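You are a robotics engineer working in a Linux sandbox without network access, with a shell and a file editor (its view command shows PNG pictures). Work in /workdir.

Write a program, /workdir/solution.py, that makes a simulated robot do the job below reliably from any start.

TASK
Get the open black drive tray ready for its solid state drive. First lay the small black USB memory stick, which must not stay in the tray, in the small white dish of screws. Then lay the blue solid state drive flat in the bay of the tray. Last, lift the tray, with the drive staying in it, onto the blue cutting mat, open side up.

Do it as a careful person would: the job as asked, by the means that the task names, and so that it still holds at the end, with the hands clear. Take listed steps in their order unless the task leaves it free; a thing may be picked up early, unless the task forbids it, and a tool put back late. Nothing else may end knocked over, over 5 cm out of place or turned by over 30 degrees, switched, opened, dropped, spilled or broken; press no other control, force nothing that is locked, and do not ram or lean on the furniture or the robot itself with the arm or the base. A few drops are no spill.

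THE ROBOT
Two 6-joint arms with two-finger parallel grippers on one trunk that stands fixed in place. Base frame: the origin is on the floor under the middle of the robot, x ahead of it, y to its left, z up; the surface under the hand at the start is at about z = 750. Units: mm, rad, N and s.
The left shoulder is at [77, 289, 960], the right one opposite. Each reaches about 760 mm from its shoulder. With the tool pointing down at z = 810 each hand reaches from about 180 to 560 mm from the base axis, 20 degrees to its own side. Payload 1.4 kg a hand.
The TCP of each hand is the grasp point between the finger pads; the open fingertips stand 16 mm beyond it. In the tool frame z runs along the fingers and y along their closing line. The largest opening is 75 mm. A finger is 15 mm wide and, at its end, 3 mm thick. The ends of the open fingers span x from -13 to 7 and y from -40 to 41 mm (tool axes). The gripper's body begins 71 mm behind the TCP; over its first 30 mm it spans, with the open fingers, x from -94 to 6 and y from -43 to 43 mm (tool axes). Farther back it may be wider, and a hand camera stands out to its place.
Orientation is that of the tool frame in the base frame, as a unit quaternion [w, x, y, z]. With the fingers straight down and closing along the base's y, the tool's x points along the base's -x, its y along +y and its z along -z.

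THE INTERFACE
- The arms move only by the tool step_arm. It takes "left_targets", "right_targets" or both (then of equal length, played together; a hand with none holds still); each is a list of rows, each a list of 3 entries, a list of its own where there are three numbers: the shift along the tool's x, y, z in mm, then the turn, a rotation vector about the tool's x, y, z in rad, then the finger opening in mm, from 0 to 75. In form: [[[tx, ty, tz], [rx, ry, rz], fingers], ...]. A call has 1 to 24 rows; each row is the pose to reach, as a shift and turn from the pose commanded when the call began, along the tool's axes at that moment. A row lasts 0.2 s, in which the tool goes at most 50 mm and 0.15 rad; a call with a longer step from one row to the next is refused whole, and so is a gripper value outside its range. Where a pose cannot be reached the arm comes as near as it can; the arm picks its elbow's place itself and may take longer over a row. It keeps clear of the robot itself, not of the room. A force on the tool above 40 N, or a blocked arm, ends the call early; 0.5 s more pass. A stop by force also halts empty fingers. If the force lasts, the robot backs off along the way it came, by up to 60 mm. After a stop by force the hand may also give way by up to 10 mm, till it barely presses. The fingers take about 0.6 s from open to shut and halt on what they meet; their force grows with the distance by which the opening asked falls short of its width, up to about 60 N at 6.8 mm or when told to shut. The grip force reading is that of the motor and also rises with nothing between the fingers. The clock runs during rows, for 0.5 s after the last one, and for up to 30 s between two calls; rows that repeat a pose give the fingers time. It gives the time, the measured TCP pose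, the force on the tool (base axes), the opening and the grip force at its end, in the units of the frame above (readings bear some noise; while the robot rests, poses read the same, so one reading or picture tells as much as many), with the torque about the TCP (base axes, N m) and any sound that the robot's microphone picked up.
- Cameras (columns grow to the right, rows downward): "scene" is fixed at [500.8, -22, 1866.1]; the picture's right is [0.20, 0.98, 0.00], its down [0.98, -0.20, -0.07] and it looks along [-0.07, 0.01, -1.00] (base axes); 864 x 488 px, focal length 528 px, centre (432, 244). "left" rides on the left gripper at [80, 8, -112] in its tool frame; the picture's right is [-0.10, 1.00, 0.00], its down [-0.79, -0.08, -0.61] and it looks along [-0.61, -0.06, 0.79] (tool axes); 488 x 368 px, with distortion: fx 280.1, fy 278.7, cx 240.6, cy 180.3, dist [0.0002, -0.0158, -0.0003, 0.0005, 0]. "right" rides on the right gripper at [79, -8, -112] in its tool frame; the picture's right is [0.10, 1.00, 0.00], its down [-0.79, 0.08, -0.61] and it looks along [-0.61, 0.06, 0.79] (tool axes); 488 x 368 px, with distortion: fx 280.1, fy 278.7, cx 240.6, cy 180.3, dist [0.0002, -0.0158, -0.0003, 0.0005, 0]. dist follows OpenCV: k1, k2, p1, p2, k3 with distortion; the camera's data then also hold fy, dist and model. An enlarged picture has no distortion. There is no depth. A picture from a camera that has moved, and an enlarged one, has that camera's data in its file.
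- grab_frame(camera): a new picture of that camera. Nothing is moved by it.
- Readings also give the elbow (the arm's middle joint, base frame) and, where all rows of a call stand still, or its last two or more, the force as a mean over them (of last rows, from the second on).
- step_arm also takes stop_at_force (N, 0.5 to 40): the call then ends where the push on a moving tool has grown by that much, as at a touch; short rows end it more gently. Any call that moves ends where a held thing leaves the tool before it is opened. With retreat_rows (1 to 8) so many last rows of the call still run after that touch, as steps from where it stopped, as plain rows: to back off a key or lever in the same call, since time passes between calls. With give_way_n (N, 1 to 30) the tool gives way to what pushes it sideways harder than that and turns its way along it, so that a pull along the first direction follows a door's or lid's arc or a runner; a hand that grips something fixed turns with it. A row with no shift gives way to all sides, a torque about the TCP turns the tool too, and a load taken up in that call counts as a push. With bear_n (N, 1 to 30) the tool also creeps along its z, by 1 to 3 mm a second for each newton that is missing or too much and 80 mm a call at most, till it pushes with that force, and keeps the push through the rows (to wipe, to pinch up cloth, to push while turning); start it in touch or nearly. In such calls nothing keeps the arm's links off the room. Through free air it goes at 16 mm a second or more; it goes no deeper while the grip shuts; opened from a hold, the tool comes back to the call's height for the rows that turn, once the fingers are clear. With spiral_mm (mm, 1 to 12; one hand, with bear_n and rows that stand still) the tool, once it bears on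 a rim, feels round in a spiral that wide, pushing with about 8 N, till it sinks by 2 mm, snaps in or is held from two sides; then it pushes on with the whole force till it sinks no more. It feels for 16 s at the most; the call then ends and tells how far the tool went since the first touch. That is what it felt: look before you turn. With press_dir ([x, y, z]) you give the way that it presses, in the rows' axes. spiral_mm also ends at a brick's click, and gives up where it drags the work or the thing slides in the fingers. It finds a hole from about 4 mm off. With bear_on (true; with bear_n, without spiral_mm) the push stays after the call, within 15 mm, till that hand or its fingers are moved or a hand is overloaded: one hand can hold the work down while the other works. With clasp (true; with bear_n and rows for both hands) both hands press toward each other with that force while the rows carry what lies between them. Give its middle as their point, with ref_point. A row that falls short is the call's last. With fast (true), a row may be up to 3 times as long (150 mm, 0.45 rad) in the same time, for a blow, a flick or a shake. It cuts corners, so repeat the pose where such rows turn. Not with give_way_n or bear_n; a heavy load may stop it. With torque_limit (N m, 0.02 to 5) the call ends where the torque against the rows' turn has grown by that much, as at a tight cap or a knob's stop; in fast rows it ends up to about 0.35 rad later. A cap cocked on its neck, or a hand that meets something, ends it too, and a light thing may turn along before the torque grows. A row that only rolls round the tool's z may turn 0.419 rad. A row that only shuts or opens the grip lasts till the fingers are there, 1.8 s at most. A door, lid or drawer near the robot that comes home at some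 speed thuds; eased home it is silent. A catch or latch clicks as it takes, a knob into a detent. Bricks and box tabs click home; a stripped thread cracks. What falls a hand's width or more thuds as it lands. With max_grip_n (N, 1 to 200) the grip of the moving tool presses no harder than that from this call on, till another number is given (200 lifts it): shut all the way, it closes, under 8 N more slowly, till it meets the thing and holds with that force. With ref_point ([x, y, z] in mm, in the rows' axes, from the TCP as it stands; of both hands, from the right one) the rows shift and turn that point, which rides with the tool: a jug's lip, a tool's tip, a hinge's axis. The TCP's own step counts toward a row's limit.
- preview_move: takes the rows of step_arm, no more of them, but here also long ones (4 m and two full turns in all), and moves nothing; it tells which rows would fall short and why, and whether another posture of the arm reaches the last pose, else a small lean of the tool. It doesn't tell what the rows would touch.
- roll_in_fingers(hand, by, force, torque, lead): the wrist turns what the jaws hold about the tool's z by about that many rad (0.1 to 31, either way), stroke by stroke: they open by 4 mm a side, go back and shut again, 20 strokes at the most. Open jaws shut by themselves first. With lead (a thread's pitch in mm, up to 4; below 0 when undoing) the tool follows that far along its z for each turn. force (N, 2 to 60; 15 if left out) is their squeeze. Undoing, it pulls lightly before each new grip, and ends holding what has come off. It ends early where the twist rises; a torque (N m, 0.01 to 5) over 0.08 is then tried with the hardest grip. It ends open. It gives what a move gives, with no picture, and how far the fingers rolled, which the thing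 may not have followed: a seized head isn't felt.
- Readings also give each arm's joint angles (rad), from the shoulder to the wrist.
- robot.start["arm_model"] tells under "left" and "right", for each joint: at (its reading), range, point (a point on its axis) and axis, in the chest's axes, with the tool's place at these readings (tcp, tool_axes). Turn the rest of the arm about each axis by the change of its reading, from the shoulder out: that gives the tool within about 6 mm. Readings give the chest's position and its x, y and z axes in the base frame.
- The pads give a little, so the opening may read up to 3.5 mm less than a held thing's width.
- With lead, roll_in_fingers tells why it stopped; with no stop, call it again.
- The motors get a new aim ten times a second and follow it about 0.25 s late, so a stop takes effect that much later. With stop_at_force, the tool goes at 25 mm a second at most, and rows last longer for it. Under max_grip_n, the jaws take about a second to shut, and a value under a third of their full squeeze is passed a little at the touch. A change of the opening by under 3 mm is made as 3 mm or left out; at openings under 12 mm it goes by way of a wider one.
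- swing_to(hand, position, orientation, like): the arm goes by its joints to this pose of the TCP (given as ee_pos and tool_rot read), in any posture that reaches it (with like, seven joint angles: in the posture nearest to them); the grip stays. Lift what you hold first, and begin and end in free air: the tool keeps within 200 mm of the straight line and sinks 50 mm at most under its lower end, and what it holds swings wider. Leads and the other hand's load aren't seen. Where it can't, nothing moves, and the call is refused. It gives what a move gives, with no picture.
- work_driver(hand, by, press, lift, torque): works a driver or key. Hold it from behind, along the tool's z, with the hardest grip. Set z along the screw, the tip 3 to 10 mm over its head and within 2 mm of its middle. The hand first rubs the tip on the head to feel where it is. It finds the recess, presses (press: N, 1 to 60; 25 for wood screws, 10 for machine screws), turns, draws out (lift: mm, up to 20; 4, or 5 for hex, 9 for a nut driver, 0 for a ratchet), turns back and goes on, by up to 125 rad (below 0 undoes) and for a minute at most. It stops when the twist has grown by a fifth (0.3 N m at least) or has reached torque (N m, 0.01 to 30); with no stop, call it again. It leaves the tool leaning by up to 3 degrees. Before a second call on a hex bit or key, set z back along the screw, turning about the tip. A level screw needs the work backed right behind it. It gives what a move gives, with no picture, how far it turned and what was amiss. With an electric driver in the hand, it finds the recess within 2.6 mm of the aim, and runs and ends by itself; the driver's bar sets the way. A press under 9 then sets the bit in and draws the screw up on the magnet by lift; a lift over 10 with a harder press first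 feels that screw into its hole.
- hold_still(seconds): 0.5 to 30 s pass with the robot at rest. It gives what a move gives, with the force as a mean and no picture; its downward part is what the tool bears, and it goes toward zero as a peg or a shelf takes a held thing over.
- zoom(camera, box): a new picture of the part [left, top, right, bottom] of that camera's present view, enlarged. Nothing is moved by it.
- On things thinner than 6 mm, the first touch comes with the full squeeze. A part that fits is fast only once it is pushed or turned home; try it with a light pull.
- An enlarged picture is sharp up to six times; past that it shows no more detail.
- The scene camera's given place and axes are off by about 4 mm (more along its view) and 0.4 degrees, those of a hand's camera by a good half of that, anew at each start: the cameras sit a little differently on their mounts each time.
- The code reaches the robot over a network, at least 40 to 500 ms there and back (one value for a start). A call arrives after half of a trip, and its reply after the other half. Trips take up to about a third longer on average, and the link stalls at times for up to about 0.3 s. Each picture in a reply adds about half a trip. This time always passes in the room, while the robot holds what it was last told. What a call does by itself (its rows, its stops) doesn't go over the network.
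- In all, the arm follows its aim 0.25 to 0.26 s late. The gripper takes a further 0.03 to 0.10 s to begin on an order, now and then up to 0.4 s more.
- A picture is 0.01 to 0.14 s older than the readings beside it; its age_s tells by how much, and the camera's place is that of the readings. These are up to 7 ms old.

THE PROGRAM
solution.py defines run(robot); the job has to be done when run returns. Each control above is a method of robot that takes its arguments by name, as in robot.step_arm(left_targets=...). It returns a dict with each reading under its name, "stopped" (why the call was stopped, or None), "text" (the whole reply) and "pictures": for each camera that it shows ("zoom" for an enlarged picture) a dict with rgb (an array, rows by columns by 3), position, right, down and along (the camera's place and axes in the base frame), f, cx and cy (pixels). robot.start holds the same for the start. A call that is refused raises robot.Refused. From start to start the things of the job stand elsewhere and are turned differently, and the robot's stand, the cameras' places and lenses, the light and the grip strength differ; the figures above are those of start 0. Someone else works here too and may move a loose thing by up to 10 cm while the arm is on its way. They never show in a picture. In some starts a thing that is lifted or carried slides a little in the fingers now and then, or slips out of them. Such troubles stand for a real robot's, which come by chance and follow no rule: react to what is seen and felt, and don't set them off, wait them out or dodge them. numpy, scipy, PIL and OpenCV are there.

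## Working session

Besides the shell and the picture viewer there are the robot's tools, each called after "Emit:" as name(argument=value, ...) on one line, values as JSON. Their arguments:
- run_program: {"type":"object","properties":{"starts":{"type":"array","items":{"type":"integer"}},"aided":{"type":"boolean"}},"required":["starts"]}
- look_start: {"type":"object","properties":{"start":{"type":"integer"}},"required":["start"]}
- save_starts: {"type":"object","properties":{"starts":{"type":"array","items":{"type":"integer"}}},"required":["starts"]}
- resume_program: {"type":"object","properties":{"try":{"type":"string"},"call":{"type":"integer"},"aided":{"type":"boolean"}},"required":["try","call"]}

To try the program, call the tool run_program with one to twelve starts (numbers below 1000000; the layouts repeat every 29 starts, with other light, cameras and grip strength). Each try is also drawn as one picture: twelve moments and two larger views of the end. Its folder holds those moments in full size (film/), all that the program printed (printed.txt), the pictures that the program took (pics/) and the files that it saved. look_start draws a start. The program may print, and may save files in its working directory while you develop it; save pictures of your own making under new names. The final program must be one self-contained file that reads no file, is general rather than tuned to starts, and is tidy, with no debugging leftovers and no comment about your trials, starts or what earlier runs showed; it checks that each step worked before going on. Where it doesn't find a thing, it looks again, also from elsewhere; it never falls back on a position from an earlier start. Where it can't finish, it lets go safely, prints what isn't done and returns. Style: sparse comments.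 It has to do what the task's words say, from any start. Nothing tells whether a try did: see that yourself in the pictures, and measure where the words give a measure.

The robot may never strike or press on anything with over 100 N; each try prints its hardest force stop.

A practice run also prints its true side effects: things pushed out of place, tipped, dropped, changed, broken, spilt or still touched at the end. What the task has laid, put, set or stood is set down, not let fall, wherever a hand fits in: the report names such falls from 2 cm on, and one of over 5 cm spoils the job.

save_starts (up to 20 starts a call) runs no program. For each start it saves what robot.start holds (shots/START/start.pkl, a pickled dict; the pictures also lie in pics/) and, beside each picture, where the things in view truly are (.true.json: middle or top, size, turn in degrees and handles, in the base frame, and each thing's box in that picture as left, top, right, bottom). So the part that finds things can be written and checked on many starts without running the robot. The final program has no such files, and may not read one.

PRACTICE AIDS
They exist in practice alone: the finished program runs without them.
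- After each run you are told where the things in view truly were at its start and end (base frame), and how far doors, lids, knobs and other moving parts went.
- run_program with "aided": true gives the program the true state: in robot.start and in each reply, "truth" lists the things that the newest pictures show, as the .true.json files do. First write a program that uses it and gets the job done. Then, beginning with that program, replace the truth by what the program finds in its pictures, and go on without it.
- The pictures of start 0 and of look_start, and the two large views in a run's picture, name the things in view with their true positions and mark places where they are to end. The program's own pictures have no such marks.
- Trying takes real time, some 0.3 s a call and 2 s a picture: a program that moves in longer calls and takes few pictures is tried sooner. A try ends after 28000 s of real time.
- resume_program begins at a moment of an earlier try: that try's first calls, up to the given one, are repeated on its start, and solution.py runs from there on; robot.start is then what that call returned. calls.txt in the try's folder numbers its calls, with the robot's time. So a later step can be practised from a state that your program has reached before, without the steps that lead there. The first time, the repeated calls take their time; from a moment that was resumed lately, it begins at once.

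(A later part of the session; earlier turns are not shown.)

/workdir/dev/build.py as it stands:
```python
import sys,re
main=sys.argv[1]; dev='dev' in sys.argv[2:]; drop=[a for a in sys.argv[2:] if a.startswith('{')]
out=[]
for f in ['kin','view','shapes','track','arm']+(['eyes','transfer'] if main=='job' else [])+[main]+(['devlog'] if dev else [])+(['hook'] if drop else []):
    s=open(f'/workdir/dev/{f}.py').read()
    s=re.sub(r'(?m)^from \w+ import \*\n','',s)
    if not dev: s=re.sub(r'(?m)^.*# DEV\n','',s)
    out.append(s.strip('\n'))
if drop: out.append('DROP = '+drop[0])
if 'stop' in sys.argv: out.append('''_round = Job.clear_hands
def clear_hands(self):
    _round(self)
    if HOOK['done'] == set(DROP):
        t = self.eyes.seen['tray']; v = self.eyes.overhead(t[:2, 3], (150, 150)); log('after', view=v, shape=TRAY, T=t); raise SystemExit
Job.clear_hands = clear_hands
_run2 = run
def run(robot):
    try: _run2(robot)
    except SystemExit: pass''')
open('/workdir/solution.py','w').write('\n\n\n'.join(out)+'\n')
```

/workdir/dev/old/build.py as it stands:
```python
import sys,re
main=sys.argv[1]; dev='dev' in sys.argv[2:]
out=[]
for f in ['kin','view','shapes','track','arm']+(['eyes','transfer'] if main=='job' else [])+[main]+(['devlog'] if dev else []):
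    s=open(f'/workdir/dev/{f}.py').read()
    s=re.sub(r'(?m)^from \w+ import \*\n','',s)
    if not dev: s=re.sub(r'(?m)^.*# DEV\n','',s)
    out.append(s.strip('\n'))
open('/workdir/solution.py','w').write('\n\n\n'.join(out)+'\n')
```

```bash
cd /workdir/dev; python3 build.py job; wc /workdir/solution.py; sed -n 1,420p /workdir/solution.py
```

```text
 1271  7766 58629 /workdir/solution.py
from itertools import dropwhile, product

import cv2
import numpy as np

PI = np.pi


def rotv(v):
    return cv2.Rodrigues(np.asarray(v, float))[0]


def logm(R):
    w = np.array([R[2, 1] - R[1, 2], R[0, 2] - R[2, 0], R[1, 0] - R[0, 1]]) / 2
    s, c = np.linalg.norm(w), (np.trace(R) - 1) / 2
    if c < -0.99:
        return cv2.Rodrigues(np.ascontiguousarray(R))[0].ravel()
    return w if s < 1e-9 else w / s * np.arctan2(s, c)


def rz(a):
    return rotv([0, 0, a])


def pose(R=None, p=(0, 0, 0)):
    T = np.eye(4)
    if R is not None:
        T[:3, :3] = R
    T[:3, 3] = p
    return T


def inv(T):
    return pose(T[:3, :3].T, -T[:3, :3].T @ T[:3, 3])


def apply(T, P):
    return np.asarray(P, float) @ T[:3, :3].T + T[:3, 3]


def wrap(a):
    return (a + PI) % (2 * PI) - PI


def nearest_rotation(M):
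    u, _, vt = np.linalg.svd(M)
    return u @ vt


def quat_pose(p, q):
    w, v = q[0], np.array(q[1:], float)
    n = np.linalg.norm(v)
    return pose(rotv(v / max(n, 1e-9) * 2 * np.arctan2(n, w)), p)


def yaw_of(T):
    return np.arctan2(-T[0, 1], T[1, 1])


def apart(A, B):
    return np.linalg.norm((A - B)[:2, 3])


def raised(T, dz):
    return pose(T[:3, :3], T[:3, 3] + (0, 0, dz))


def down(yaw, pitch=0.0):
    return rz(yaw) @ np.diag([-1.0, 1, -1]) @ rotv([0, -pitch, 0])


class Chain:
    MIDDLE = np.array([0, 0, PI / 2, 0, PI / 2, 0])

    def __init__(self, model, chest):
        use = [i for i, a in enumerate(model['axis']) if np.linalg.norm(a) > 0.5]
        self.q0 = np.array(model['at'])[use]
        self.limits = np.array(model['range'])[use]
        self.points = np.array(model['point'])[use] + chest
        axes = np.array(model['axis'])[use]
        self.axes = axes / np.linalg.norm(axes, axis=1)[:, None]
        self.T0 = pose(nearest_rotation(np.array(model['tool_axes']).T), np.array(model['tcp']) + chest)
        T, p, a = self.fk(self.MIDDLE, True)
        self.base = p[0, :2]
        self.sign = np.sign([a[0, 2], a[4, 2], a[5, 0]])
        self.R0 = np.round(T[:3, :3])
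        wrist = np.array([p[4, 0], p[4, 1], p[5, 2]])
        self.wrist = apply(inv(T), wrist)
        self.shoulder = np.array([p[1, 0] - p[0, 0], p[1, 2]])
        self.upper = p[2, 2] - p[1, 2]
        fore = p[3] - p[2]
        self.fore, self.crook = np.hypot(fore[0], fore[2]), np.arctan2(fore[2], fore[0])
        self.hand = wrist[0] - p[3, 0]

    def fk(self, q, full=False):
        T, points, axes = np.eye(4), [], []
        for p, a, d in zip(self.points, self.axes, q - self.q0):
            points.append(apply(T, p))
            axes.append(T[:3, :3] @ a)
            R = rotv(a * d)
            T = T @ pose(R, p - R @ p)
        return (T @ self.T0, np.array(points), np.array(axes)) if full else T @ self.T0

    def ik(self, T):
        """Joint angles for a pose, and how far the nearest joint is from its end (below 0: out of reach)."""
        w = apply(T, self.wrist)
        dx, dy = w[:2] - self.base
        azimuth = np.arctan2(dy, dx)
        M = rz(-azimuth) @ T[:3, :3] @ self.R0.T
        dip = np.arctan2(-M[2, 0], M[0, 0])
        swing = np.arcsin(np.clip(M[1, 0], -1, 1))
        roll = np.arctan2(-M[1, 2], M[1, 1])
        r = np.hypot(dx, dy) - self.hand * np.cos(dip) - self.shoulder[0]
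        h = w[2] + self.hand * np.sin(dip) - self.shoulder[1]
        c = (r * r + h * h - self.upper ** 2 - self.fore ** 2) / (2 * self.upper * self.fore)
        bend = np.arccos(np.clip(c, -1, 1))
        q2 = np.arctan2(r, h) - np.arctan2(self.fore * np.sin(bend), self.upper + self.fore * np.cos(bend))
        q3 = bend + self.crook
        q = np.array([azimuth * self.sign[0], q2, q3, dip - q2 - q3 + PI / 2,
                      PI / 2 + swing * self.sign[1], roll * self.sign[2]])
        room = min((q - self.limits[:, 0]).min(), (self.limits[:, 1] - q).min(), bend - 0.3 if c < 1 else 0.7 - c)
        return q, room


GREY, BLUE, TINT, CYAN = range(4)


def white_balance(pic):
    """Gains, none below 1, that turn a camera's dark greys neutral."""
    rgb = cv2.blur(np.ascontiguousarray(pic['rgb']), (5, 5)).reshape(-1, 3) + 1.0
    low, high = np.percentile(rgb.sum(1), (15, 55))
    dark = rgb[(rgb.sum(1) >= low) & (rgb.sum(1) <= high)]
    gains = np.median(dark[:, 1:2] / dark, axis=0)
    return gains / gains.min()


class View:
    """A picture with its lens, its place (camera to base) and a mask of the pixels that may be used."""

    def __init__(self, pic, gains):
        rgb = np.ascontiguousarray(pic['rgb'], np.float32)
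        self.h, self.w = rgb.shape[:2]
        axes = np.array([pic['right'], pic['down'], pic['along']], float).T
        self.T = pose(nearest_rotation(axes), pic['position'])
        self.f = np.array([pic['f'], pic.get('fy', pic['f'])], float)
        self.c = np.array([pic['cx'], pic['cy']], float) - 0.5
        self.dist = np.array(pic.get('dist', np.zeros(5)), float)
        self.colour = np.minimum(rgb * gains, 255).astype(np.uint8)
        r, g, b = cv2.split(self.colour.astype(np.float32))
        self.layers = [np.log(rgb @ np.float32((0.35, 0.5, 0.15)) + 25), np.log(rgb[..., 2] + 25),
                       2 * (b - g) / (b + g + 30), np.float32((g > r + 22) & (b > r + 40) & (g > 120))]
        self.free = np.pad(np.ones((self.h - 8, self.w - 8), np.uint8), 4)

    def pixels(self, C):
        z = np.maximum(C[..., 2], 1.0)
        x, y = np.clip(C[..., 0] / z, -1.6, 1.6), np.clip(C[..., 1] / z, -1.6, 1.6)
        if self.dist.any():
            k1, k2, p1, p2, k3 = self.dist
            r = x * x + y * y
            x, y = x * k + 2 * p1 * x * y + p2 * (r + 2 * x * x), y * k + 2 * p2 * x * y + p1 * (r + 2 * y * y)
        return np.stack([x, y], -1) * self.f + self.c

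    def project(self, P):
        return self.pixels(apply(inv(self.T), P))

    def on_plane(self, uv, z):
        xy = (np.asarray(uv, float) - self.c) / self.f
        d = np.concatenate([xy, np.ones_like(xy[..., :1])], -1) @ self.T[:3, :3].T
        return self.T[:3, 3] + d * ((z - self.T[2, 3]) / d[..., 2])[..., None]

    def plan(self, image, F, xs, ys, z=0.0):
        """The image as it lies on the plane z of frame F; rows follow ys, columns xs."""
        X, Y = np.meshgrid(xs, ys)
        uv = self.project(apply(F, np.stack([X, Y, np.full_like(X, z, dtype=float)], -1))).astype(np.float32)
        return cv2.remap(image, uv[..., 0], uv[..., 1], cv2.INTER_LINEAR)

    def hide(self, P):
        """Masks what the convex body with these corners covers."""
        hull = cv2.convexHull(np.round(self.project(P)).astype(np.int32))
        cv2.fillConvexPoly(self.free, hull, 0)
        cv2.polylines(self.free, [hull], True, 0, 7)

    def sample(self, image, uv):
        i, j = np.clip(np.round(uv).astype(int), 0, [self.w - 1, self.h - 1]).T
        return image[j, i]

    def box(self, P, least):
        """The part of the picture that shows these points, at least so many pixels across."""
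        uv = np.clip(self.project(P), 0, [self.w, self.h])
        half = np.minimum(np.maximum(np.ptp(uv, axis=0), least), [self.w, self.h]) / 2
        middle = np.clip((uv.min(0) + uv.max(0)) / 2, half, [self.w, self.h] - half)
        return [int(a) for a in np.r_[middle - half, middle + half]]


def line(a, b, z, step=4.0):
    """Edge samples (point, normal, direction) from a to b; the normal points to the right of the way."""
    a, b = np.array(a, float), np.array(b, float)
    length = np.linalg.norm(b - a)
    n = max(1, int(round(length / step)))
    d = (b - a) / length
    return np.array([[*(a + (b - a) * (k + 0.5) / n), z, d[1], -d[0], 0, d[0], d[1], 0] for k in range(n)])


def ring(x0, x1, y0, y1, z, r=0.0, step=3.0):
    """Samples round a rectangle with rounded corners; the normals point outward."""
    gap = max(r, 1.0)
    parts = [line((x0 + gap, y0), (x1 - gap, y0), z, step), line((x1 - gap, y1), (x0 + gap, y1), z, step),
             line((x1, y0 + gap), (x1, y1 - gap), z, step), line((x0, y1 - gap), (x0, y0 + gap), z, step)]
    n = int(round(r * PI / 2 / step))
    for k, (x, y) in enumerate([(x1 - r, y1 - r), (x0 + r, y1 - r), (x0 + r, y0 + r), (x1 - r, y0 + r)]):
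        for a in (k + (np.arange(n) + 0.5) / max(n, 1)) * PI / 2:
            c, s = np.cos(a), np.sin(a)
            parts.append([[x + r * c, y + r * s, z, c, s, 0, -s, c, 0]])
    return np.vstack(parts)


def block(xs, ys, zs):
    return np.array([[x, y, z] for x in xs for y in ys for z in zs], float)


class Shape:
    """The edges of a thing that stands on z = 0.

    Each group is (samples, sign, layer): sign 1 is brighter inside, -1 darker, 0 either.
    Levels are the heights whose edges serve the first search; solids are boxes that hide edges.
    mark(mean) rates the colours from 0 to 1, given mean(layer, points).
    tumbled holds the same thing's shapes when it lies on another side.
    """

    tumbled = ()

    def __init__(self, name, size, groups, levels=(), enough=0.6, cell=2.0, yaws=PI, solids=(), mark=lambda mean: 1):
        self.name, self.levels, self.enough, self.cell, self.yaws = name, levels, enough, cell, yaws
        self.solids, self.mark = np.array(solids, float), mark
        self.P, self.N, self.D = np.hsplit(np.vstack([g[0] for g in groups]), 3)
        self.sign, self.layer = (np.concatenate([np.full(len(g[0]), g[k]) for g in groups]) for k in (1, 2))
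        self.corners = block((-0.5, 0.5), (-0.5, 0.5), (0, 1)) * size
        self.half, self.radius = self.corners[-1, :2], np.hypot(*size[:2]) / 2
        self.rim = self.P[self.P[:, 2] > 10]

    def around(self, T, margin):
        return apply(T, self.corners + np.sign(self.corners) * (margin, margin, 0))

    def seen_from(self, eye):
        seen = np.ones(len(self.P), bool)
        ray = eye - self.P
        ray[np.abs(ray) < 1e-6] = 1e-6
        for box in self.solids:
            a, b = (box[0::2] + 0.25 - self.P) / ray, (box[1::2] - 0.25 - self.P) / ray
            seen &= np.maximum(np.minimum(a, b).max(1), 0) > np.maximum(a, b).min(1)
        return seen


def tray_shape(windows):
    side, end = RIM - 0.9, RIM + 0.6
    plate, walls = block((68, 86), range(-45, 46, 15), (RIM,)), block(range(-85, 56, 20), (-48, 48), (RIM,))
    outer = [line((-88, -52.8), (59, -52.8), side), line((59, 52.8), (-88, 52.8), side),
             line((-94.7, 52), (-94.7, -52), end), line((94.3, -52), (94.3, 52), end, 3),
             line((60, -52.8), (94, -52.8), end, 3), line((94, 52.8), (60, 52.8), end, 3)]
    inner = [line((59, -51.1), (-88, -51.1), side), line((-88, 51.1), (59, 51.1), side),
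             line((-93.2, -50), (-93.2, 50), end), line((60.1, 50), (60.1, -50), end, 3)]
    outer += [ring(x, x + 36, -22.8, 23.3, FLOOR, 12) for x in windows]
    return Shape('tray', (189, 106, RIM), [(np.vstack(outer), 0, GREY), (np.vstack(inner), 1, GREY)],
                 levels=(RIM, FLOOR), enough=0.52,
                 mark=lambda mean: min(1.1 - mean(CYAN, plate), (5.1 - mean(GREY, walls)) / 0.5),
                 solids=[(-88, 60, -52.8, -51.1, 0, side), (-88, 60, 51.1, 52.8, 0, side),
                         (-94.7, -93.2, -53, 53, 0, RIM), (60.1, 94.3, -52.8, 52.8, 0, RIM)])


def stick_shape(body, plug, z, mark, *more):
    """The stick with these half widths at height z."""
    outline = np.vstack([ring(-29, 15.5, -body, body, z, 3, 2), ring(15.5, 29, -plug, plug, z - 0.3, 0, 1.5)])
    return Shape('stick', (58, 18, 9), [(outline, 0, GREY), *more], levels=(8,), enough=0.55, cell=1.0,
                 mark=lambda mean: min(mark(mean), 1.7 - 6 * mean(TINT, SHELL)))


TABLE, FLOOR, RIM = 750.0, 5.0, 31.0
BAY = pose(None, (-16.4, 0, FLOOR))
TRAY, FULL_TRAY = tray_shape((-78, -7)), tray_shape(())
BORDER, LABEL = ring(-46.5, 44, -31.5, 31.5, 7)[:, :3], ring(-39, 33, -24, 24, 7)[:, :3]
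DRIVE = Shape('drive', (100, 70, 7), [
    (ring(-50, 50, -35, 35, 6.8), 1, BLUE), (ring(-43.1, 37.1, -28.1, 28.1, 7.1), 1, GREY)],
    levels=(7,), enough=0.7, mark=lambda mean: (mean(TINT, BORDER) - mean(TINT, LABEL)) / 0.2)
LIP, HOLLOW = ring(-43.7, 43.7, -30.7, 30.7, 13, 10)[:, :3], ring(-39, 39, -26, 26, 9, 8)[:, :3]
GROUND = ring(-50, 50, -37, 37, 8, 14)[:, :3]
DISH = Shape('dish', (90, 64, 13), [
    (ring(-44.6, 44.6, -31.6, 31.6, 13, 10.5), 1, GREY), (ring(-42.9, 42.9, -29.9, 29.9, 12.8, 9), -1, GREY)],
    levels=(13,), enough=0.6, yaws=PI / 2,
    mark=lambda mean: min((mean(GREY, LIP) - max(4.7, mean(GREY, GROUND))) / 0.6, 1.2 - 2 * mean(CYAN, HOLLOW)))
LETTERS, SHELL = block(range(-19, -1), (-1, 0, 1), (9,)), block(range(-19, -1), (-4.5, 4.5), (9,))
PLUG, PLUG_EDGE = block(range(18, 28), (-4, 0, 4), (7,)), block(range(18, 28), (-1, 0, 1), (15,))
SHELL_EDGE = block(range(-25, 12), (-2, 0, 2), (17,))
STICK = stick_shape(8.6, 6, 7, lambda mean: 0.55 + 2 * (mean(GREY, LETTERS) - mean(GREY, SHELL)),
                    (ring(-19.7, -1.2, -2.3, 2.3, 9, 0, 1.5), 1, GREY))
STICK.tumbled = (
    stick_shape(8.6, 6, 7, lambda mean: min(0.65 + mean(GREY, PLUG) - mean(GREY, SHELL), 0.9)),
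    stick_shape(4.4, 2.3, 15, lambda mean: min(0.4 + mean(GREY, PLUG_EDGE) - mean(GREY, SHELL_EDGE), 0.9)))

# A finger's far and near edge in the tool frame; y counts outward from its inner face.
FINGER = np.array([(-31.8, 0, -25), (-25, 0, -12), (-19.7, 0, -3), (-15.6, 0, 3), (-10.85, 0, 8), (-7.4, 0, 12),
                   (-3.7, 0, 15.5), (1.2, 0.3, 16), (5.8, 0.1, 16), (7, 2.4, 15), (7, 3.6, 10), (7, 5, 2),
                   (7, 6.4, -6), (7, 7.4, -12), (7, 12.6, -25)])


def fingers(gap):
    """The outline of both fingers as a hand's camera sees it."""
    samples = []
    for side in (-1, 1):
        outline = (FINGER + [0, gap / 2 + 0.14, 0]) * [1, side, 1]
        for k, (a, b) in enumerate(zip(outline, outline[1:])):
            outward = (0, -side, 0) if k < 6 else (0, 0, 1) if k < 8 else (0, side, 0.5)
            n = int(np.linalg.norm(b - a) / 1.2) * (3 if k in (6, 7, 8) else 1)
            samples += [[*(a + (b - a) * (i + 0.5) / n), *outward, *(b - a)] for i in range(n)]
    return Shape('fingers', (0, 0, 0), [(np.array(samples), -1, GREY)])


def search(view, shape, F, reach, yaws, count):
    """Likely poses of a shape that stands on frame F's plane within reach (x, y) of its origin."""
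    cell = shape.cell
    half = int(shape.radius / cell) + 2
    nx, ny = (int(r / cell) + half for r in reach)
    xs, ys = ((np.arange(3 * (2 * n + 1)) - 3 * n - 1) * cell / 3 for n in (nx, ny))
    image = cv2.GaussianBlur(view.layers[shape.layer[0]], (0, 0), 0.8)
    fields = []
    for z in shape.levels:
        plan = view.plan(image, F, xs, ys, z)
        gx, gy = cv2.Sobel(plan, -1, 1, 0) / 8, cv2.Sobel(plan, -1, 0, 1) / 8
        weight = cv2.erode(view.plan(view.free, F, xs, ys, z), None) / (gx * gx + gy * gy + (0.012 * cell) ** 2)
        for part in ((gx * gx - gy * gy) * weight, 2 * gx * gy * weight):
            part = cv2.resize(part.astype(np.float32), (2 * nx + 1, 2 * ny + 1), interpolation=cv2.INTER_AREA)
            fields.append(cv2.GaussianBlur(part, (0, 0), 1.0))
    fields = np.dstack(fields)
    peaks = []
    for yaw in np.arange(-yaws, yaws, 2.6 * cell / shape.radius):
        P, N = shape.P @ rz(yaw).T, shape.N @ rz(yaw).T
        template = np.zeros((2 * half + 1, 2 * half + 1, fields.shape[2]), np.float32)
        for k, z in enumerate(shape.levels):
            use = np.abs(P[:, 2] - z) < 1.5
            i, j = np.round(P[use, :2].T / cell).astype(int) + half
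            np.add.at(template, (j, i, 2 * k), N[use, 0] ** 2 - N[use, 1] ** 2)
            np.add.at(template, (j, i, 2 * k + 1), 2 * N[use, 0] * N[use, 1])
        score = cv2.matchTemplate(fields, template, cv2.TM_CCORR) / len(P)
        for _ in range(4):
            _, top, _, (i, j) = cv2.minMaxLoc(score)
            x, y = (i + half - nx) * cell, (j + half - ny) * cell
            peaks.append((top * (1 + marked(view, shape, F @ pose(rz(yaw), (x, y, 0)))), x, y, yaw))
            cv2.circle(score, (i, j), 4, -1, -1)
    found = []
    for peak in sorted(peaks, reverse=True):
        if all(np.hypot(peak[1] - o[1], peak[2] - o[2]) > 3.5 * cell or abs(wrap(peak[3] - o[3])) > 0.2
               for o in found):
            found.append(peak)
            if len(found) == count:
                break
    return [F @ pose(rz(yaw), (x, y, 0)) for _, x, y, yaw in found]


def marked(view, shape, T):
    """How well the shape's colours show at this pose, from 0 to 1."""
    def mean(layer, P):
        uv = view.project(apply(T, P))
        free = view.sample(view.free, uv)
        return float(view.sample(view.layers[layer], uv) @ free) / max(int(free.sum()), 1)
    return np.clip(shape.mark(mean), 0, 1)


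def edge_offsets(view, uv, normal, sign, layer, span):
    """For each sample: how far along its normal the strongest edges lie (pixels), and their strengths."""
    step = 0.5 if span < 8 else 1.0
    t = np.arange(-int(span / step) - 4, int(span / step) + 5) * step
    along = normal[:, ::-1] * [1, -1]
    profile = np.zeros((len(uv), len(t)), np.float32)
    for k in np.unique(layer):
        use = layer == k
        for s in (-2, -1, 0, 1, 2):
            Q = ((uv + along * s)[use, None] + normal[use, None] * t[:, None]).astype(np.float32)
            profile[use] += cv2.remap(view.layers[k], Q[..., 0], Q[..., 1], cv2.INTER_LINEAR,
                                      borderMode=cv2.BORDER_REPLICATE) / 5
    slope = np.gradient(cv2.GaussianBlur(profile, (0, 1), 0.7 / step), step, axis=1)
    slope = np.where(sign[:, None] == 0, np.abs(slope), np.maximum(-slope * sign[:, None], 0))
    left, mid, right, t = slope[:, 2:-4], slope[:, 3:-3], slope[:, 4:-2], t[3:-3]
    peak = mid * ((mid >= left) & (mid > right))
    offset = t + step * np.clip((left - right) / np.minimum(2 * (left - 2 * mid + right), -1e-9), -0.5, 0.5)
    order = np.argsort(-peak, axis=1)[:, :4]
    peak, offset = np.take_along_axis(peak, order, 1), np.take_along_axis(offset, order, 1)
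    return offset, peak ** 2 / (peak ** 2 + 0.015 ** 2) * np.sqrt(peak / (peak[:, :1] + 1e-6))


def solve_edges(A, offset, strength, slack, pull, width, guesses):
    """The step x for which most samples meet an edge (A x = offset), sought from several guesses."""
    stiff = np.diag(slack ** -2)
    spread = np.linalg.cholesky(np.linalg.inv(A.T @ A / len(A) * 6 / (0.4 * width) ** 2 + stiff))
    x = np.random.default_rng(0).normal(size=(guesses, A.shape[1])) @ spread.T
    x[0] = 0
    for sigma in np.geomspace(max(0.25 * width, 1.0), 0.9, 9):
        w = strength * np.exp(-0.5 * ((offset - (x @ A.T)[..., None]) / sigma) ** 2)
        w /= (w.sum(-1, keepdims=True) + 0.3) * (2.5 * sigma) ** 2
        H = (A.T * w.sum(-1)[:, None]) @ A + stiff
        x = np.linalg.solve(H, ((w * offset).sum(-1) @ A + stiff @ pull)[..., None])[..., 0]
    met = (strength * np.exp(-0.5 * ((offset - (x @ A.T)[..., None]) / 1.2) ** 2)).max(-1).mean(-1)
    k = np.argmax(met - 0.003 * (((x - pull) / slack) ** 2).sum(1))
    return x[k], met[k]


def fit(view, shape, T, slack, spans=(4.5, 2, 1, 0.75), least=0.2):
    """Moves a pose until the shape's edges lie on the picture's; returns a score and the pose.

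    slack is the expected error along and about the shape's own axes, spans are search widths in cells,
    least is the share of the edges that must show.
    """
    prior, slack, score = T, np.array(slack, float), 0.0
    for span in spans:
        C = inv(view.T) @ T
        uv = view.pixels(apply(C, shape.P))
        use = shape.seen_from(inv(C)[:3, 3]) & (view.sample(view.free, uv) > 0)
        if use.mean() < least or C[2, 3] < 50:
            return 0.0, T
        P, uv = shape.P[use], uv[use]
        J = np.stack([view.pixels(apply(C, P + e * 0.1)) - uv for e in np.eye(3)], -1) * 10
```

```bash
sed -n 420,860p /workdir/solution.py
```

```text
        J = np.stack([view.pixels(apply(C, P + e * 0.1)) - uv for e in np.eye(3)], -1) * 10
        normal = np.einsum('nij,nj->ni', J, shape.D[use])[:, ::-1] * [1, -1]
        outward = np.sign(np.einsum('ni,nij,nj->n', normal, J, shape.N[use]))
        normal *= (outward / (np.linalg.norm(normal, axis=1) + 1e-9))[:, None]
        g = np.einsum('ni,nij->nj', normal, J)
        width = max(3.0, span * shape.cell * view.f[0] / C[2, 3])
        offset, strength = edge_offsets(view, uv, normal, shape.sign[use], shape.layer[use], width)
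        E = inv(T) @ prior
        x, score = solve_edges(np.hstack([g, np.cross(P, g)]), offset, strength, slack,
                               np.r_[E[:3, 3], logm(E[:3, :3])], width, 24 if span > 1.5 else 1)
        T = T @ pose(rotv(x[3:]), x[:3])
        score *= min(1.0, 0.8 + use.mean() - least)
    others = [fit(view, other, prior, slack, spans, least) for other in shape.tumbled]
    return best([(score * marked(view, shape, T), T)] + others)


def best(options):
    return max(options, key=lambda option: option[0])


def locate(view, shape, F, reach, slack, yaws=PI, count=5):
    """The best fit (score, pose) of a shape on frame F's plane."""
    return best(fit(view, shape, T, slack) for T in search(view, shape, F, reach, min(yaws, shape.yaws), count))


def find_mat(view):
    """The blue mat's frame and half sizes, or None."""
    hue, saturation, value = cv2.split(cv2.cvtColor(cv2.blur(view.colour, (3, 3)), cv2.COLOR_RGB2HSV))
    blue = (hue > 85) & (hue < 110) & (saturation > 50) & (value > 110)
    if blue.sum() < 2000:
        return None
    blue &= (value > 0.7 * np.median(value[blue])) & (saturation > 0.5 * np.median(saturation[blue]))
    blue = cv2.morphologyEx(blue.astype(np.uint8), cv2.MORPH_CLOSE, np.ones((3, 3)))
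    blue = cv2.morphologyEx(blue, cv2.MORPH_OPEN, np.ones((7, 7)))
    outlines = cv2.findContours(blue, cv2.RETR_EXTERNAL, cv2.CHAIN_APPROX_SIMPLE)[0]
    if not outlines:
        return None
    P = view.on_plane(max(outlines, key=cv2.contourArea)[:, 0], TABLE + 3)
    (x, y), size, angle = cv2.minAreaRect(P[:, :2].astype(np.float32))
    return (pose(rz(np.radians(angle)), (x, y, TABLE + 3)), np.array(size) / 2) if min(size) > 180 else None


LEANS = (0, -0.1, 0.1, -0.2, 0.2, -0.35, 0.35, -0.5, -0.7)


class Trouble(Exception):
    pass


class Arm:
    """One arm. Poses are where the hand is believed to be: the readings, corrected by the skew that pictures show."""

    FRICTION = np.array([4, 12, 6, 4.5, 5.5, 4.5]) / 1000
    BREAKAWAY = np.array([3.5, 2, 2, 9, 6, 2.7]) / 1000
    JAW = np.array([(7, 3, 16), (-4, 3, 16), (7, 6, -4), (-20, 4, -4), (7, 13, -25), (-32, 12, -25), (7, 19, -40),
                    (-48, 22, -42), (8, 24, -55), (-66, 31, -64), (8, 24, -85), (-66, 24, -85)])
    BODY = block((-100, 0), (-45, 45), (-74, -100))

    def __init__(self, robot, side):
        start = robot.start
        self.robot, self.side = robot, side
        self.chain = Chain(start['arm_model'][side], np.array(start['chest position']))
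        self.note(start)
        self.aim, self.opening = self.read, 75.0
        self.sag, self.skew = np.zeros(6), np.zeros(3)
        self.gains = white_balance(start['pictures'][side])
        self.lens = View(start['pictures'][side], self.gains)
        self.nominal = self.mount = inv(self.read) @ self.lens.T
        self.calibrated, self.caution, self.tried = False, 0.0, []
        sign = 1 if side == 'left' else -1
        self.home = pose(down(sign), (230, sign * 500, 980))

    def note(self, reply):
        self.read = quat_pose(reply[self.side + '_ee_pos'], reply[self.side + '_tool_rot'])
        self.gap = reply[self.side + '_finger_gap']

    def bearing(self, T):
        x, y = T[:2, 3] - self.chain.base
        return np.arctan2(y, x)

    def twist(self, T):
        return abs(wrap(yaw_of(T) - self.bearing(T)))

    def skewed(self, T, sign=1):
        return pose(rotv(sign * rz(self.bearing(T)) @ self.skew) @ T[:3, :3], T[:3, 3])

    @property
    def tool(self):
        return self.skewed(self.read)

    def level(self, X):
        """Learns the hand's skew from the pose of a thing that lies flat; returns that pose, corrected."""
        seen = inv(self.tool) @ X
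        turn = rz(-self.bearing(self.read))
        self.skew = logm(rotv(turn @ np.cross(X[:3, 2], (0, 0, 1))) @ rotv(self.skew))
        return self.tool @ seen

    def ease(self, T, opening=75):
        """1 where a pose is well within reach and clear of the robot's stand, below 0 where it is not."""
        T = self.skewed(T, -1)
        jaw = self.JAW + (0, opening / 2, 0)
        x, y, z = apply(T, np.vstack([jaw, jaw * (1, -1, 1), self.BODY, self.nominal[:3, 3] + (2, 0, -4)])).T
        ahead, above = x - 165, np.maximum(z - 859, 795 - z)
        plate = np.where((ahead > 0) & (above > 0), np.hypot(ahead, above), np.maximum(ahead, above))
        clear = np.minimum(plate, np.hypot(x - self.chain.base[0], y - self.chain.base[1]) - 72)
        clear[-1] -= 22
        return min(min(self.chain.ik(T)[1] / 0.25, (clear.min() - 8) / 14) - self.caution, 1.0)

    def tries_at(self, T):
        """How often this arm has already set out for much the same grasp."""
        return sum(T[:3, 1] @ A[:3, 1] > 0.9 and apart(T, A) < 40 for A in self.tried)

    def leaned(self, T):
        """The pose, leaned no more than it takes to bring it well within reach."""
        across = rz(self.bearing(T))[:, 1]
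        poses = [pose(rotv(lean * across) @ T[:3, :3], T[:3, 3]) for lean in LEANS]
        return max(poses, key=lambda P: min(self.ease(P, self.opening), 0.8))

    def between(self, A, B, ts):
        """Poses on an arc round the shoulder that keeps the tool's lean."""
        ends = []
        for T in (A, B):
            bearing = self.bearing(T)
            ends.append([bearing, np.hypot(*(T[:2, 3] - self.chain.base)), T[2, 3], wrap(yaw_of(T) - bearing)])
        a, b = np.array(ends)
        lean = rz(-yaw_of(A)) @ A[:3, :3]
        turn = logm(lean.T @ rz(-yaw_of(B)) @ B[:3, :3])
        poses = []
        for t in ts:
            bearing, r, z, yaw = a + (b - a) * t
            poses.append(pose(rz(bearing + yaw) @ lean @ rotv(turn * t),
                              [*(self.chain.base + r * rz(bearing)[:2, 0]), z]))
        return poses

    def send(self, aims, **options):
        steps = [inv(self.aim) @ T for T in aims]
        rows = [[D[:3, 3].tolist(), logm(D[:3, :3]).tolist(), self.opening] for D in steps]
        try:
            reply = self.robot.step_arm(**{self.side + '_targets': rows}, **options)
        except self.robot.Refused as refusal:
            raise Trouble(f'a move was refused: {refusal}')
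        self.note(reply)
        self.aim = aims[-1]
        short = any('out of reach' in key for key in reply)
        if reply['stopped'] or short:
            self.aim = self.read
            self.caution += 0.15 * short
            raise Trouble(f'the {self.side} arm stopped short: {reply["stopped"] or "out of reach"}')

    def move(self, T, pace=40.0, learn=0.2):
        """Goes to a pose at up to pace mm a row, aiming ahead by what friction and sag hold the joints back."""
        chain, A, B = self.chain, self.read, self.skewed(T, -1)
        path = self.between(A, B, np.linspace(0, 1, 9))
        steps = [inv(a) @ b for a, b in zip(path, path[1:])]
        rows = 12 * max(max(np.linalg.norm(D[:3, 3]), 350 * np.linalg.norm(logm(D[:3, :3]))) for D in steps) / pace
        legs = int(rows / 23) + 1
        u = np.linspace(0, 1, int(rows / legs) + 2)[1:]
        for leg in range(legs):
            q, lag, aims = chain.ik(self.read)[0], np.zeros(6), []
            for W in self.between(self.read, B, u * u * (3 - 2 * u) / (legs - leg)):
                last, q = q, chain.ik(W)[0]
                lag += (np.sign(q - last) * self.FRICTION - lag) * (1 - np.exp(-np.abs(q - last) / self.BREAKAWAY))
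                aims.append(chain.fk(q + lag + self.sag) @ inv(chain.fk(q)) @ W)
            self.send(aims + aims[-1:])
            self.sag += learn * np.clip(q - chain.ik(self.read)[0], -0.03, 0.03)

    def miss(self, T):
        return T[:3, 3] - self.read[:3, 3]

    def near(self, T, play):
        """Whether the hand is within play of a pose along the fingers' closing line, and nearly so otherwise."""
        return abs(self.miss(T) @ T[:3, 1]) < play and np.linalg.norm(self.miss(T)) < play + 2

    def settle(self, T, play):
        for _ in range(5):
            self.move(T, 20)
            if self.near(T, play):
                return

    def lower(self, T, slack):
        """Goes gently down to a pose; tells whether the hand came within slack of its height."""
        self.move(T, 8, learn=0)
        if -slack < self.miss(T)[2] < -1.2:
            self.move(T, 8, learn=0)
        return self.miss(T)[2] > -slack

    def touch_down(self, gap, press, depth):
        """Sinks until the hand trails its aim by press mm, and takes that push off again."""
        start = self.read[2, 3] - self.aim[2, 3]
        for step in [gap + press] + [3] * int(depth / 3):
            self.send([raised(self.aim, -dz) for dz in np.linspace(0, step, int(step / 2) + 2)[1:]])
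            trail = self.read[2, 3] - self.aim[2, 3] - start
            if trail > press:
                self.send([raised(self.aim, trail)])
                return
        raise Trouble('nothing was felt under the hand')

    def grip(self, opening, force=200):
        self.opening = float(opening)
        self.send([self.aim] * (5 if opening == 0 else 3), max_grip_n=force)

    def picture(self, P=None):
        """A picture from the hand, enlarged round the points P."""
        if P is None:
            pic = self.robot.grab_frame(camera=self.side)['pictures'][self.side]
        else:
            self.lens.T = self.tool @ self.mount
            pic = self.robot.zoom(camera=self.side, box=self.lens.box(P, 140))['pictures']['zoom']
        view = View(pic, self.gains)
        drift = inv(self.read) @ view.T @ inv(self.nominal)
        self.nominal = pose(rotv(logm(drift[:3, :3]) / 3), drift[:3, 3] / 3) @ self.nominal
        self.read = view.T @ inv(self.nominal)
        view.T = self.tool @ self.mount
        return view

    def look(self, P=None, cover=None):
        """Such a picture with the hand masked, and a thing in the way that has the corners cover."""
        view = self.picture(P)
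        for side in (-1, 1):
            for part in (self.JAW[:6], self.JAW[4:]):
                finger = np.vstack([part + (1, self.gap / 2, 1), part * (1, 0, 1) + (-1, self.gap / 2 - 1, 1)])
                view.hide(apply(self.tool, finger * (1, side, 1)))
        view.hide(apply(self.tool, block((-94, 8), (-62, 62), (-62, -90))))
        if cover is not None:
            view.hide(cover)
        return view

    def calibrate(self, bright):
        """Finds the camera's true place on the hand from the fingers' outline against the bright ground there."""
        toward = self.bearing(bright)
        for back, turn in ((190, 0), (150, 0.15), (220, -0.15)):
            if self.calibrated:
                return
            T = pose(down(toward + turn, 0.45), (*bright[:2, 3], TABLE + 130) - back * rz(toward)[:, 0])
            while self.ease(T) < 1 and T[0, 3] > 350:
                T[:3, 3] -= 10 * rz(toward)[:, 0]
            self.move(T)
            outline = fingers(self.gap)
            view = self.picture(apply(self.tool, outline.P * (1, 1.2, 1) + (0, 0, 12)))
            view.T = self.nominal
            score, T = fit(view, outline, np.eye(4), (4, 4, 4, 0.002, 0.002, 0.002), (4, 1.6, 1, 0.75))
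            if score > outline.enough:
                self.mount, self.calibrated = inv(T) @ self.nominal, True

    def park(self):
        if np.linalg.norm(self.miss(self.home)) > 40:
            if self.read[2, 3] < TABLE + 130:
                self.move(self.leaned(raised(self.tool, TABLE + 140 - self.read[2, 3])), 25)
            self.opening = 75.0
            self.move(self.home)


# Expected errors along and about a thing's own axes.
FROM_ABOVE = (10, 10, 8, 0.005, 0.005, 0.1)
FROM_HAND = (10, 10, 10, 0.07, 0.07, 0.1)
UPRIGHT = (10, 10, 6, 0.02, 0.02, 0.1)
SEEN_BEFORE = (3, 3, 3, 0.015, 0.015, 0.02)
ON_PLANE = (4, 4, 0.7, 0.01, 0.01, 0.1)
IN_HAND = (5, 1.5, 4, 0.04, 0.12, 0.03)
LEANING = {'drive': (10, 10, 10, 0.2, 0.2, 0.1), 'stick': (10, 10, 8, 0.03, 0.2, 0.1)}


def flat(T, z=TABLE):
    return pose(rz(yaw_of(T)), (*T[:2, 3], z))


def footprint(T, shape, F):
    """A shape's corners (x, y) in frame F."""
    return apply(inv(F) @ T, shape.corners)[:, :2]


def touches(T, shape, rim, margin):
    """Whether a shape, seen from above, comes within this margin of a rim's points."""
    return (np.abs(apply(inv(flat(T)), rim)[:, :2]) < shape.half + margin).all(1).any()


def grounded(bed, vessel):
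    """A pose in a vessel's frame, laid flat on its floor or beside it."""
    return flat(bed, FLOOR if (np.abs(bed[:2, 3]) < vessel.half).all() else 0)


def resting(view, shape, vessel, S, bed, reach):
    """The best fit of a thing near the pose bed in the vessel at S: flat, or on the rim, or leaning against it."""
    options = [locate(view, shape, S @ grounded(bed, vessel), reach, ON_PLANE, 0.3, 4)]
    if touches(bed, shape, vessel.rim, 10):
        top, slack = vessel.corners[-1, 2], LEANING[shape.name]
        axes = [rz(a)[:, 1] for a in np.arange(0, 2 * PI, PI if shape is STICK else PI / 4)]
        planes = [pose(None, (0, 0, z)) for z in (0, top)]
        planes += [pose(rotv(top / run * axis), (0, 0, 0.6 * top)) for run, axis in product((90, 45), axes)]
        fits = [locate(view, shape, S @ flat(bed, 0) @ plane, reach, slack, 0.25, 1) for plane in planes]
        fits.append(fit(view, shape, S @ bed, slack))
        options += [(score - 0.04, T) for score, T in fits if touches(inv(S) @ T, shape, vessel.rim, 2)]
    return best(options)


class Eyes:
    """Finds things in the pictures and remembers where each was last seen."""

    def __init__(self, robot, arms):
        self.robot, self.arms = robot, arms
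        self.gains = white_balance(robot.start['pictures']['scene'])
        self.scene = View(robot.start['pictures']['scene'], self.gains)
        self.seen, self.vessels = {}, {}

    def park(self, but=None):
        for arm in self.arms:
            if arm is not but:
                arm.park()

    def rims(self, but):
        return np.vstack([apply(self.seen[v.name], v.rim) for v in (DISH, TRAY) if v.name != but.name])

    def overhead(self, centre, half):
        P = block((-1, 1), (-1, 1), (0,)) * (*half, 0) + (*centre, TABLE)
        return View(self.robot.zoom(camera='scene', box=self.scene.box(P, 80))['pictures']['zoom'], self.gains)

    def areas(self, shape):
        """Parts of the table to search, as (centre, reach), the likeliest first."""
        table = [((390, y), (200, 180)) for y in (0, 330, -330)] + [((660, 0), (120, 260))]
        if shape.name not in self.seen:
            return table
        last = self.seen[shape.name][:2, 3]
        near = [(last, (35, 35)), (last, (130, 130))]
        if shape is STICK:  # too many other things look like it
            return near
        return near + sorted(table, key=lambda area: np.linalg.norm(area[0] - last))

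    def from_above(self, shape):
        """The best match on the table: its score, picture and pose."""
        found = []
        for centre, reach in self.areas(shape):
            view = self.overhead(centre, np.add(reach, shape.radius))
            score, T = locate(view, shape, pose(None, (*centre, TABLE)), reach, FROM_ABOVE)
            if max(reach) > 40 and score > 0.75 * shape.enough:
                view = self.overhead(T[:2, 3], (shape.radius + 35,) * 2)
                score, T = locate(view, shape, T, (12, 12), FROM_ABOVE, count=4)
            found.append((score, view, T))
            if score > shape.enough + 0.14:
                break
        return best(found)

    def from_hands(self, shape):
        found = None
        for (centre, reach), offset in product(self.areas(shape), ((-60, 40), (0, -40))):
            arm = self.arms[int(centre[1] + offset[1] < 0)]
            T = arm.leaned(pose(down(0), (*np.add(centre, offset), TABLE + 160)))
            if not found and arm.ease(T) > 0.5:
                self.park(but=arm)
                arm.move(T)
                view = arm.look()
                score, T = locate(view, shape, pose(None, (*centre, TABLE)), reach, FROM_HAND)
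                found = score > 0.85 * shape.enough and self.spot(arm, shape, T)
        self.park()
        if not found:
            raise Trouble(f'the {shape.name} was not found')
        return found

    def find_vessels(self):
        """Looks for the dish and the tray with the hands parked."""
        for shape in (DISH, TRAY):
            score, *found = self.from_above(shape)
            self.vessels[shape] = found if score > shape.enough else self.from_hands(shape)
            self.seen[shape.name] = flat(self.vessels[shape][1])

    def beside(self, shape, vessel):
        """The best match (score, pose) of a loose thing in, on or against a vessel."""
        view, S = self.vessels[vessel]
        score, T = locate(view, shape, raised(S, FLOOR), vessel.half + 0.7 * shape.radius, ON_PLANE, count=8)
        bed = grounded(inv(S) @ T, vessel)
        if score > 0.25 and touches(bed, shape, vessel.rim, 10):
            view = self.overhead(T[:2, 3], (shape.radius + 25,) * 2)
            score, T = resting(view, shape, vessel, S, bed, (20, 20))
            bed = inv(S) @ T
        return score, flat(S) @ bed

    def find_loose(self, shape, vessels):
        """Looks for the stick or the drive, at these vessels first; where it was last seen, less proof will do."""
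        found = [self.beside(shape, vessel) for vessel in vessels]
        if best(found)[0] < shape.enough + 0.14:
            score, _, T = self.from_above(shape)
            same = [X for _, X in found if apart(X, T) < 25 and abs(X[:3, 0] @ T[:3, 0]) > 0.95]
            found.append((score - 0.03, same[0] if same else flat(T)))
        last = self.seen.get(shape.name)
        score, X = best((score + 0.1 * (last is not None and apart(X, last) < 25), X) for score, X in found)
        self.seen[shape.name] = X if score > shape.enough else flat(self.from_hands(shape)[1])
        return self.seen[shape.name]

    def mat(self):
        """The mat's frame and half sizes."""
        for _ in range(3):
            mat = find_mat(View(self.robot.grab_frame(camera='scene')['pictures']['scene'], self.gains))
            if mat:
                return mat
        raise Trouble('the mat was not found')

    def spot(self, arm, shape, X, wide=False, cover=None):
        """Looks for a thing round X with a hand's camera; returns the picture and the thing's pose, or None."""
        view = arm.look(None if wide else shape.around(X, 28), cover)
        slack = UPRIGHT if shape is STICK else FROM_HAND
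        reach, yaws = ((130, 130), 1.0) if wide else ((36, 36), 0.2)
        score, T = best([locate(view, shape, X, reach, slack, yaws, 4), fit(view, shape, X, slack)])
        if score < shape.enough or T[2, 2] < 0.975:
            return None
        if shape is not STICK:
            T = arm.level(T)
            view.T = arm.tool @ arm.mount
        self.seen[shape.name] = T
        return view, T

    def sight(self, arm, shape, X, cover=None):
        found = self.spot(arm, shape, X, False, cover) or self.spot(arm, shape, X, True, cover)
        if not found:
            raise Trouble(f'the {shape.name} is not where it was')
        return found[1]

    def sight_at(self, arm, shape, X, vessel, bed):
        """Like sight, for a thing with the pose bed in a vessel's frame; too little of the vessel may show."""
        S, cover = X @ inv(bed), shape.around(X, 0)
        for wide in (False, True):
            found = self.spot(arm, vessel, S, wide, cover)
            if found:
                view = arm.look(shape.around(found[1] @ bed, 28))
                score, T = resting(view, shape, vessel, found[1], bed, (32, 32))
            else:
                view = arm.look(shape.around(X, 28))
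                score, T = locate(view, shape, X, (32, 32), FROM_HAND, 0.2, 4)
            if score > shape.enough + (-0.06 if found else 0.14):
                self.seen[vessel.name] = found[1] if found else pose(None, (T - X)[:3, 3]) @ S
                self.seen[shape.name] = T
                return T
        raise Trouble(f'the {shape.name} is not where it was')


PITCHES = (0, 8, -8, 15, -15, 22, -22, 30)
NEARLY_SHUT = 6.0


def grasp(point, R):
    """The tool's pose with the fingertips' lowest point at this point."""
    return pose(R, np.array(point) - [*(12 * R[:2, 2]), (FINGER * (1, 0, 1) @ R[2]).min()])
```

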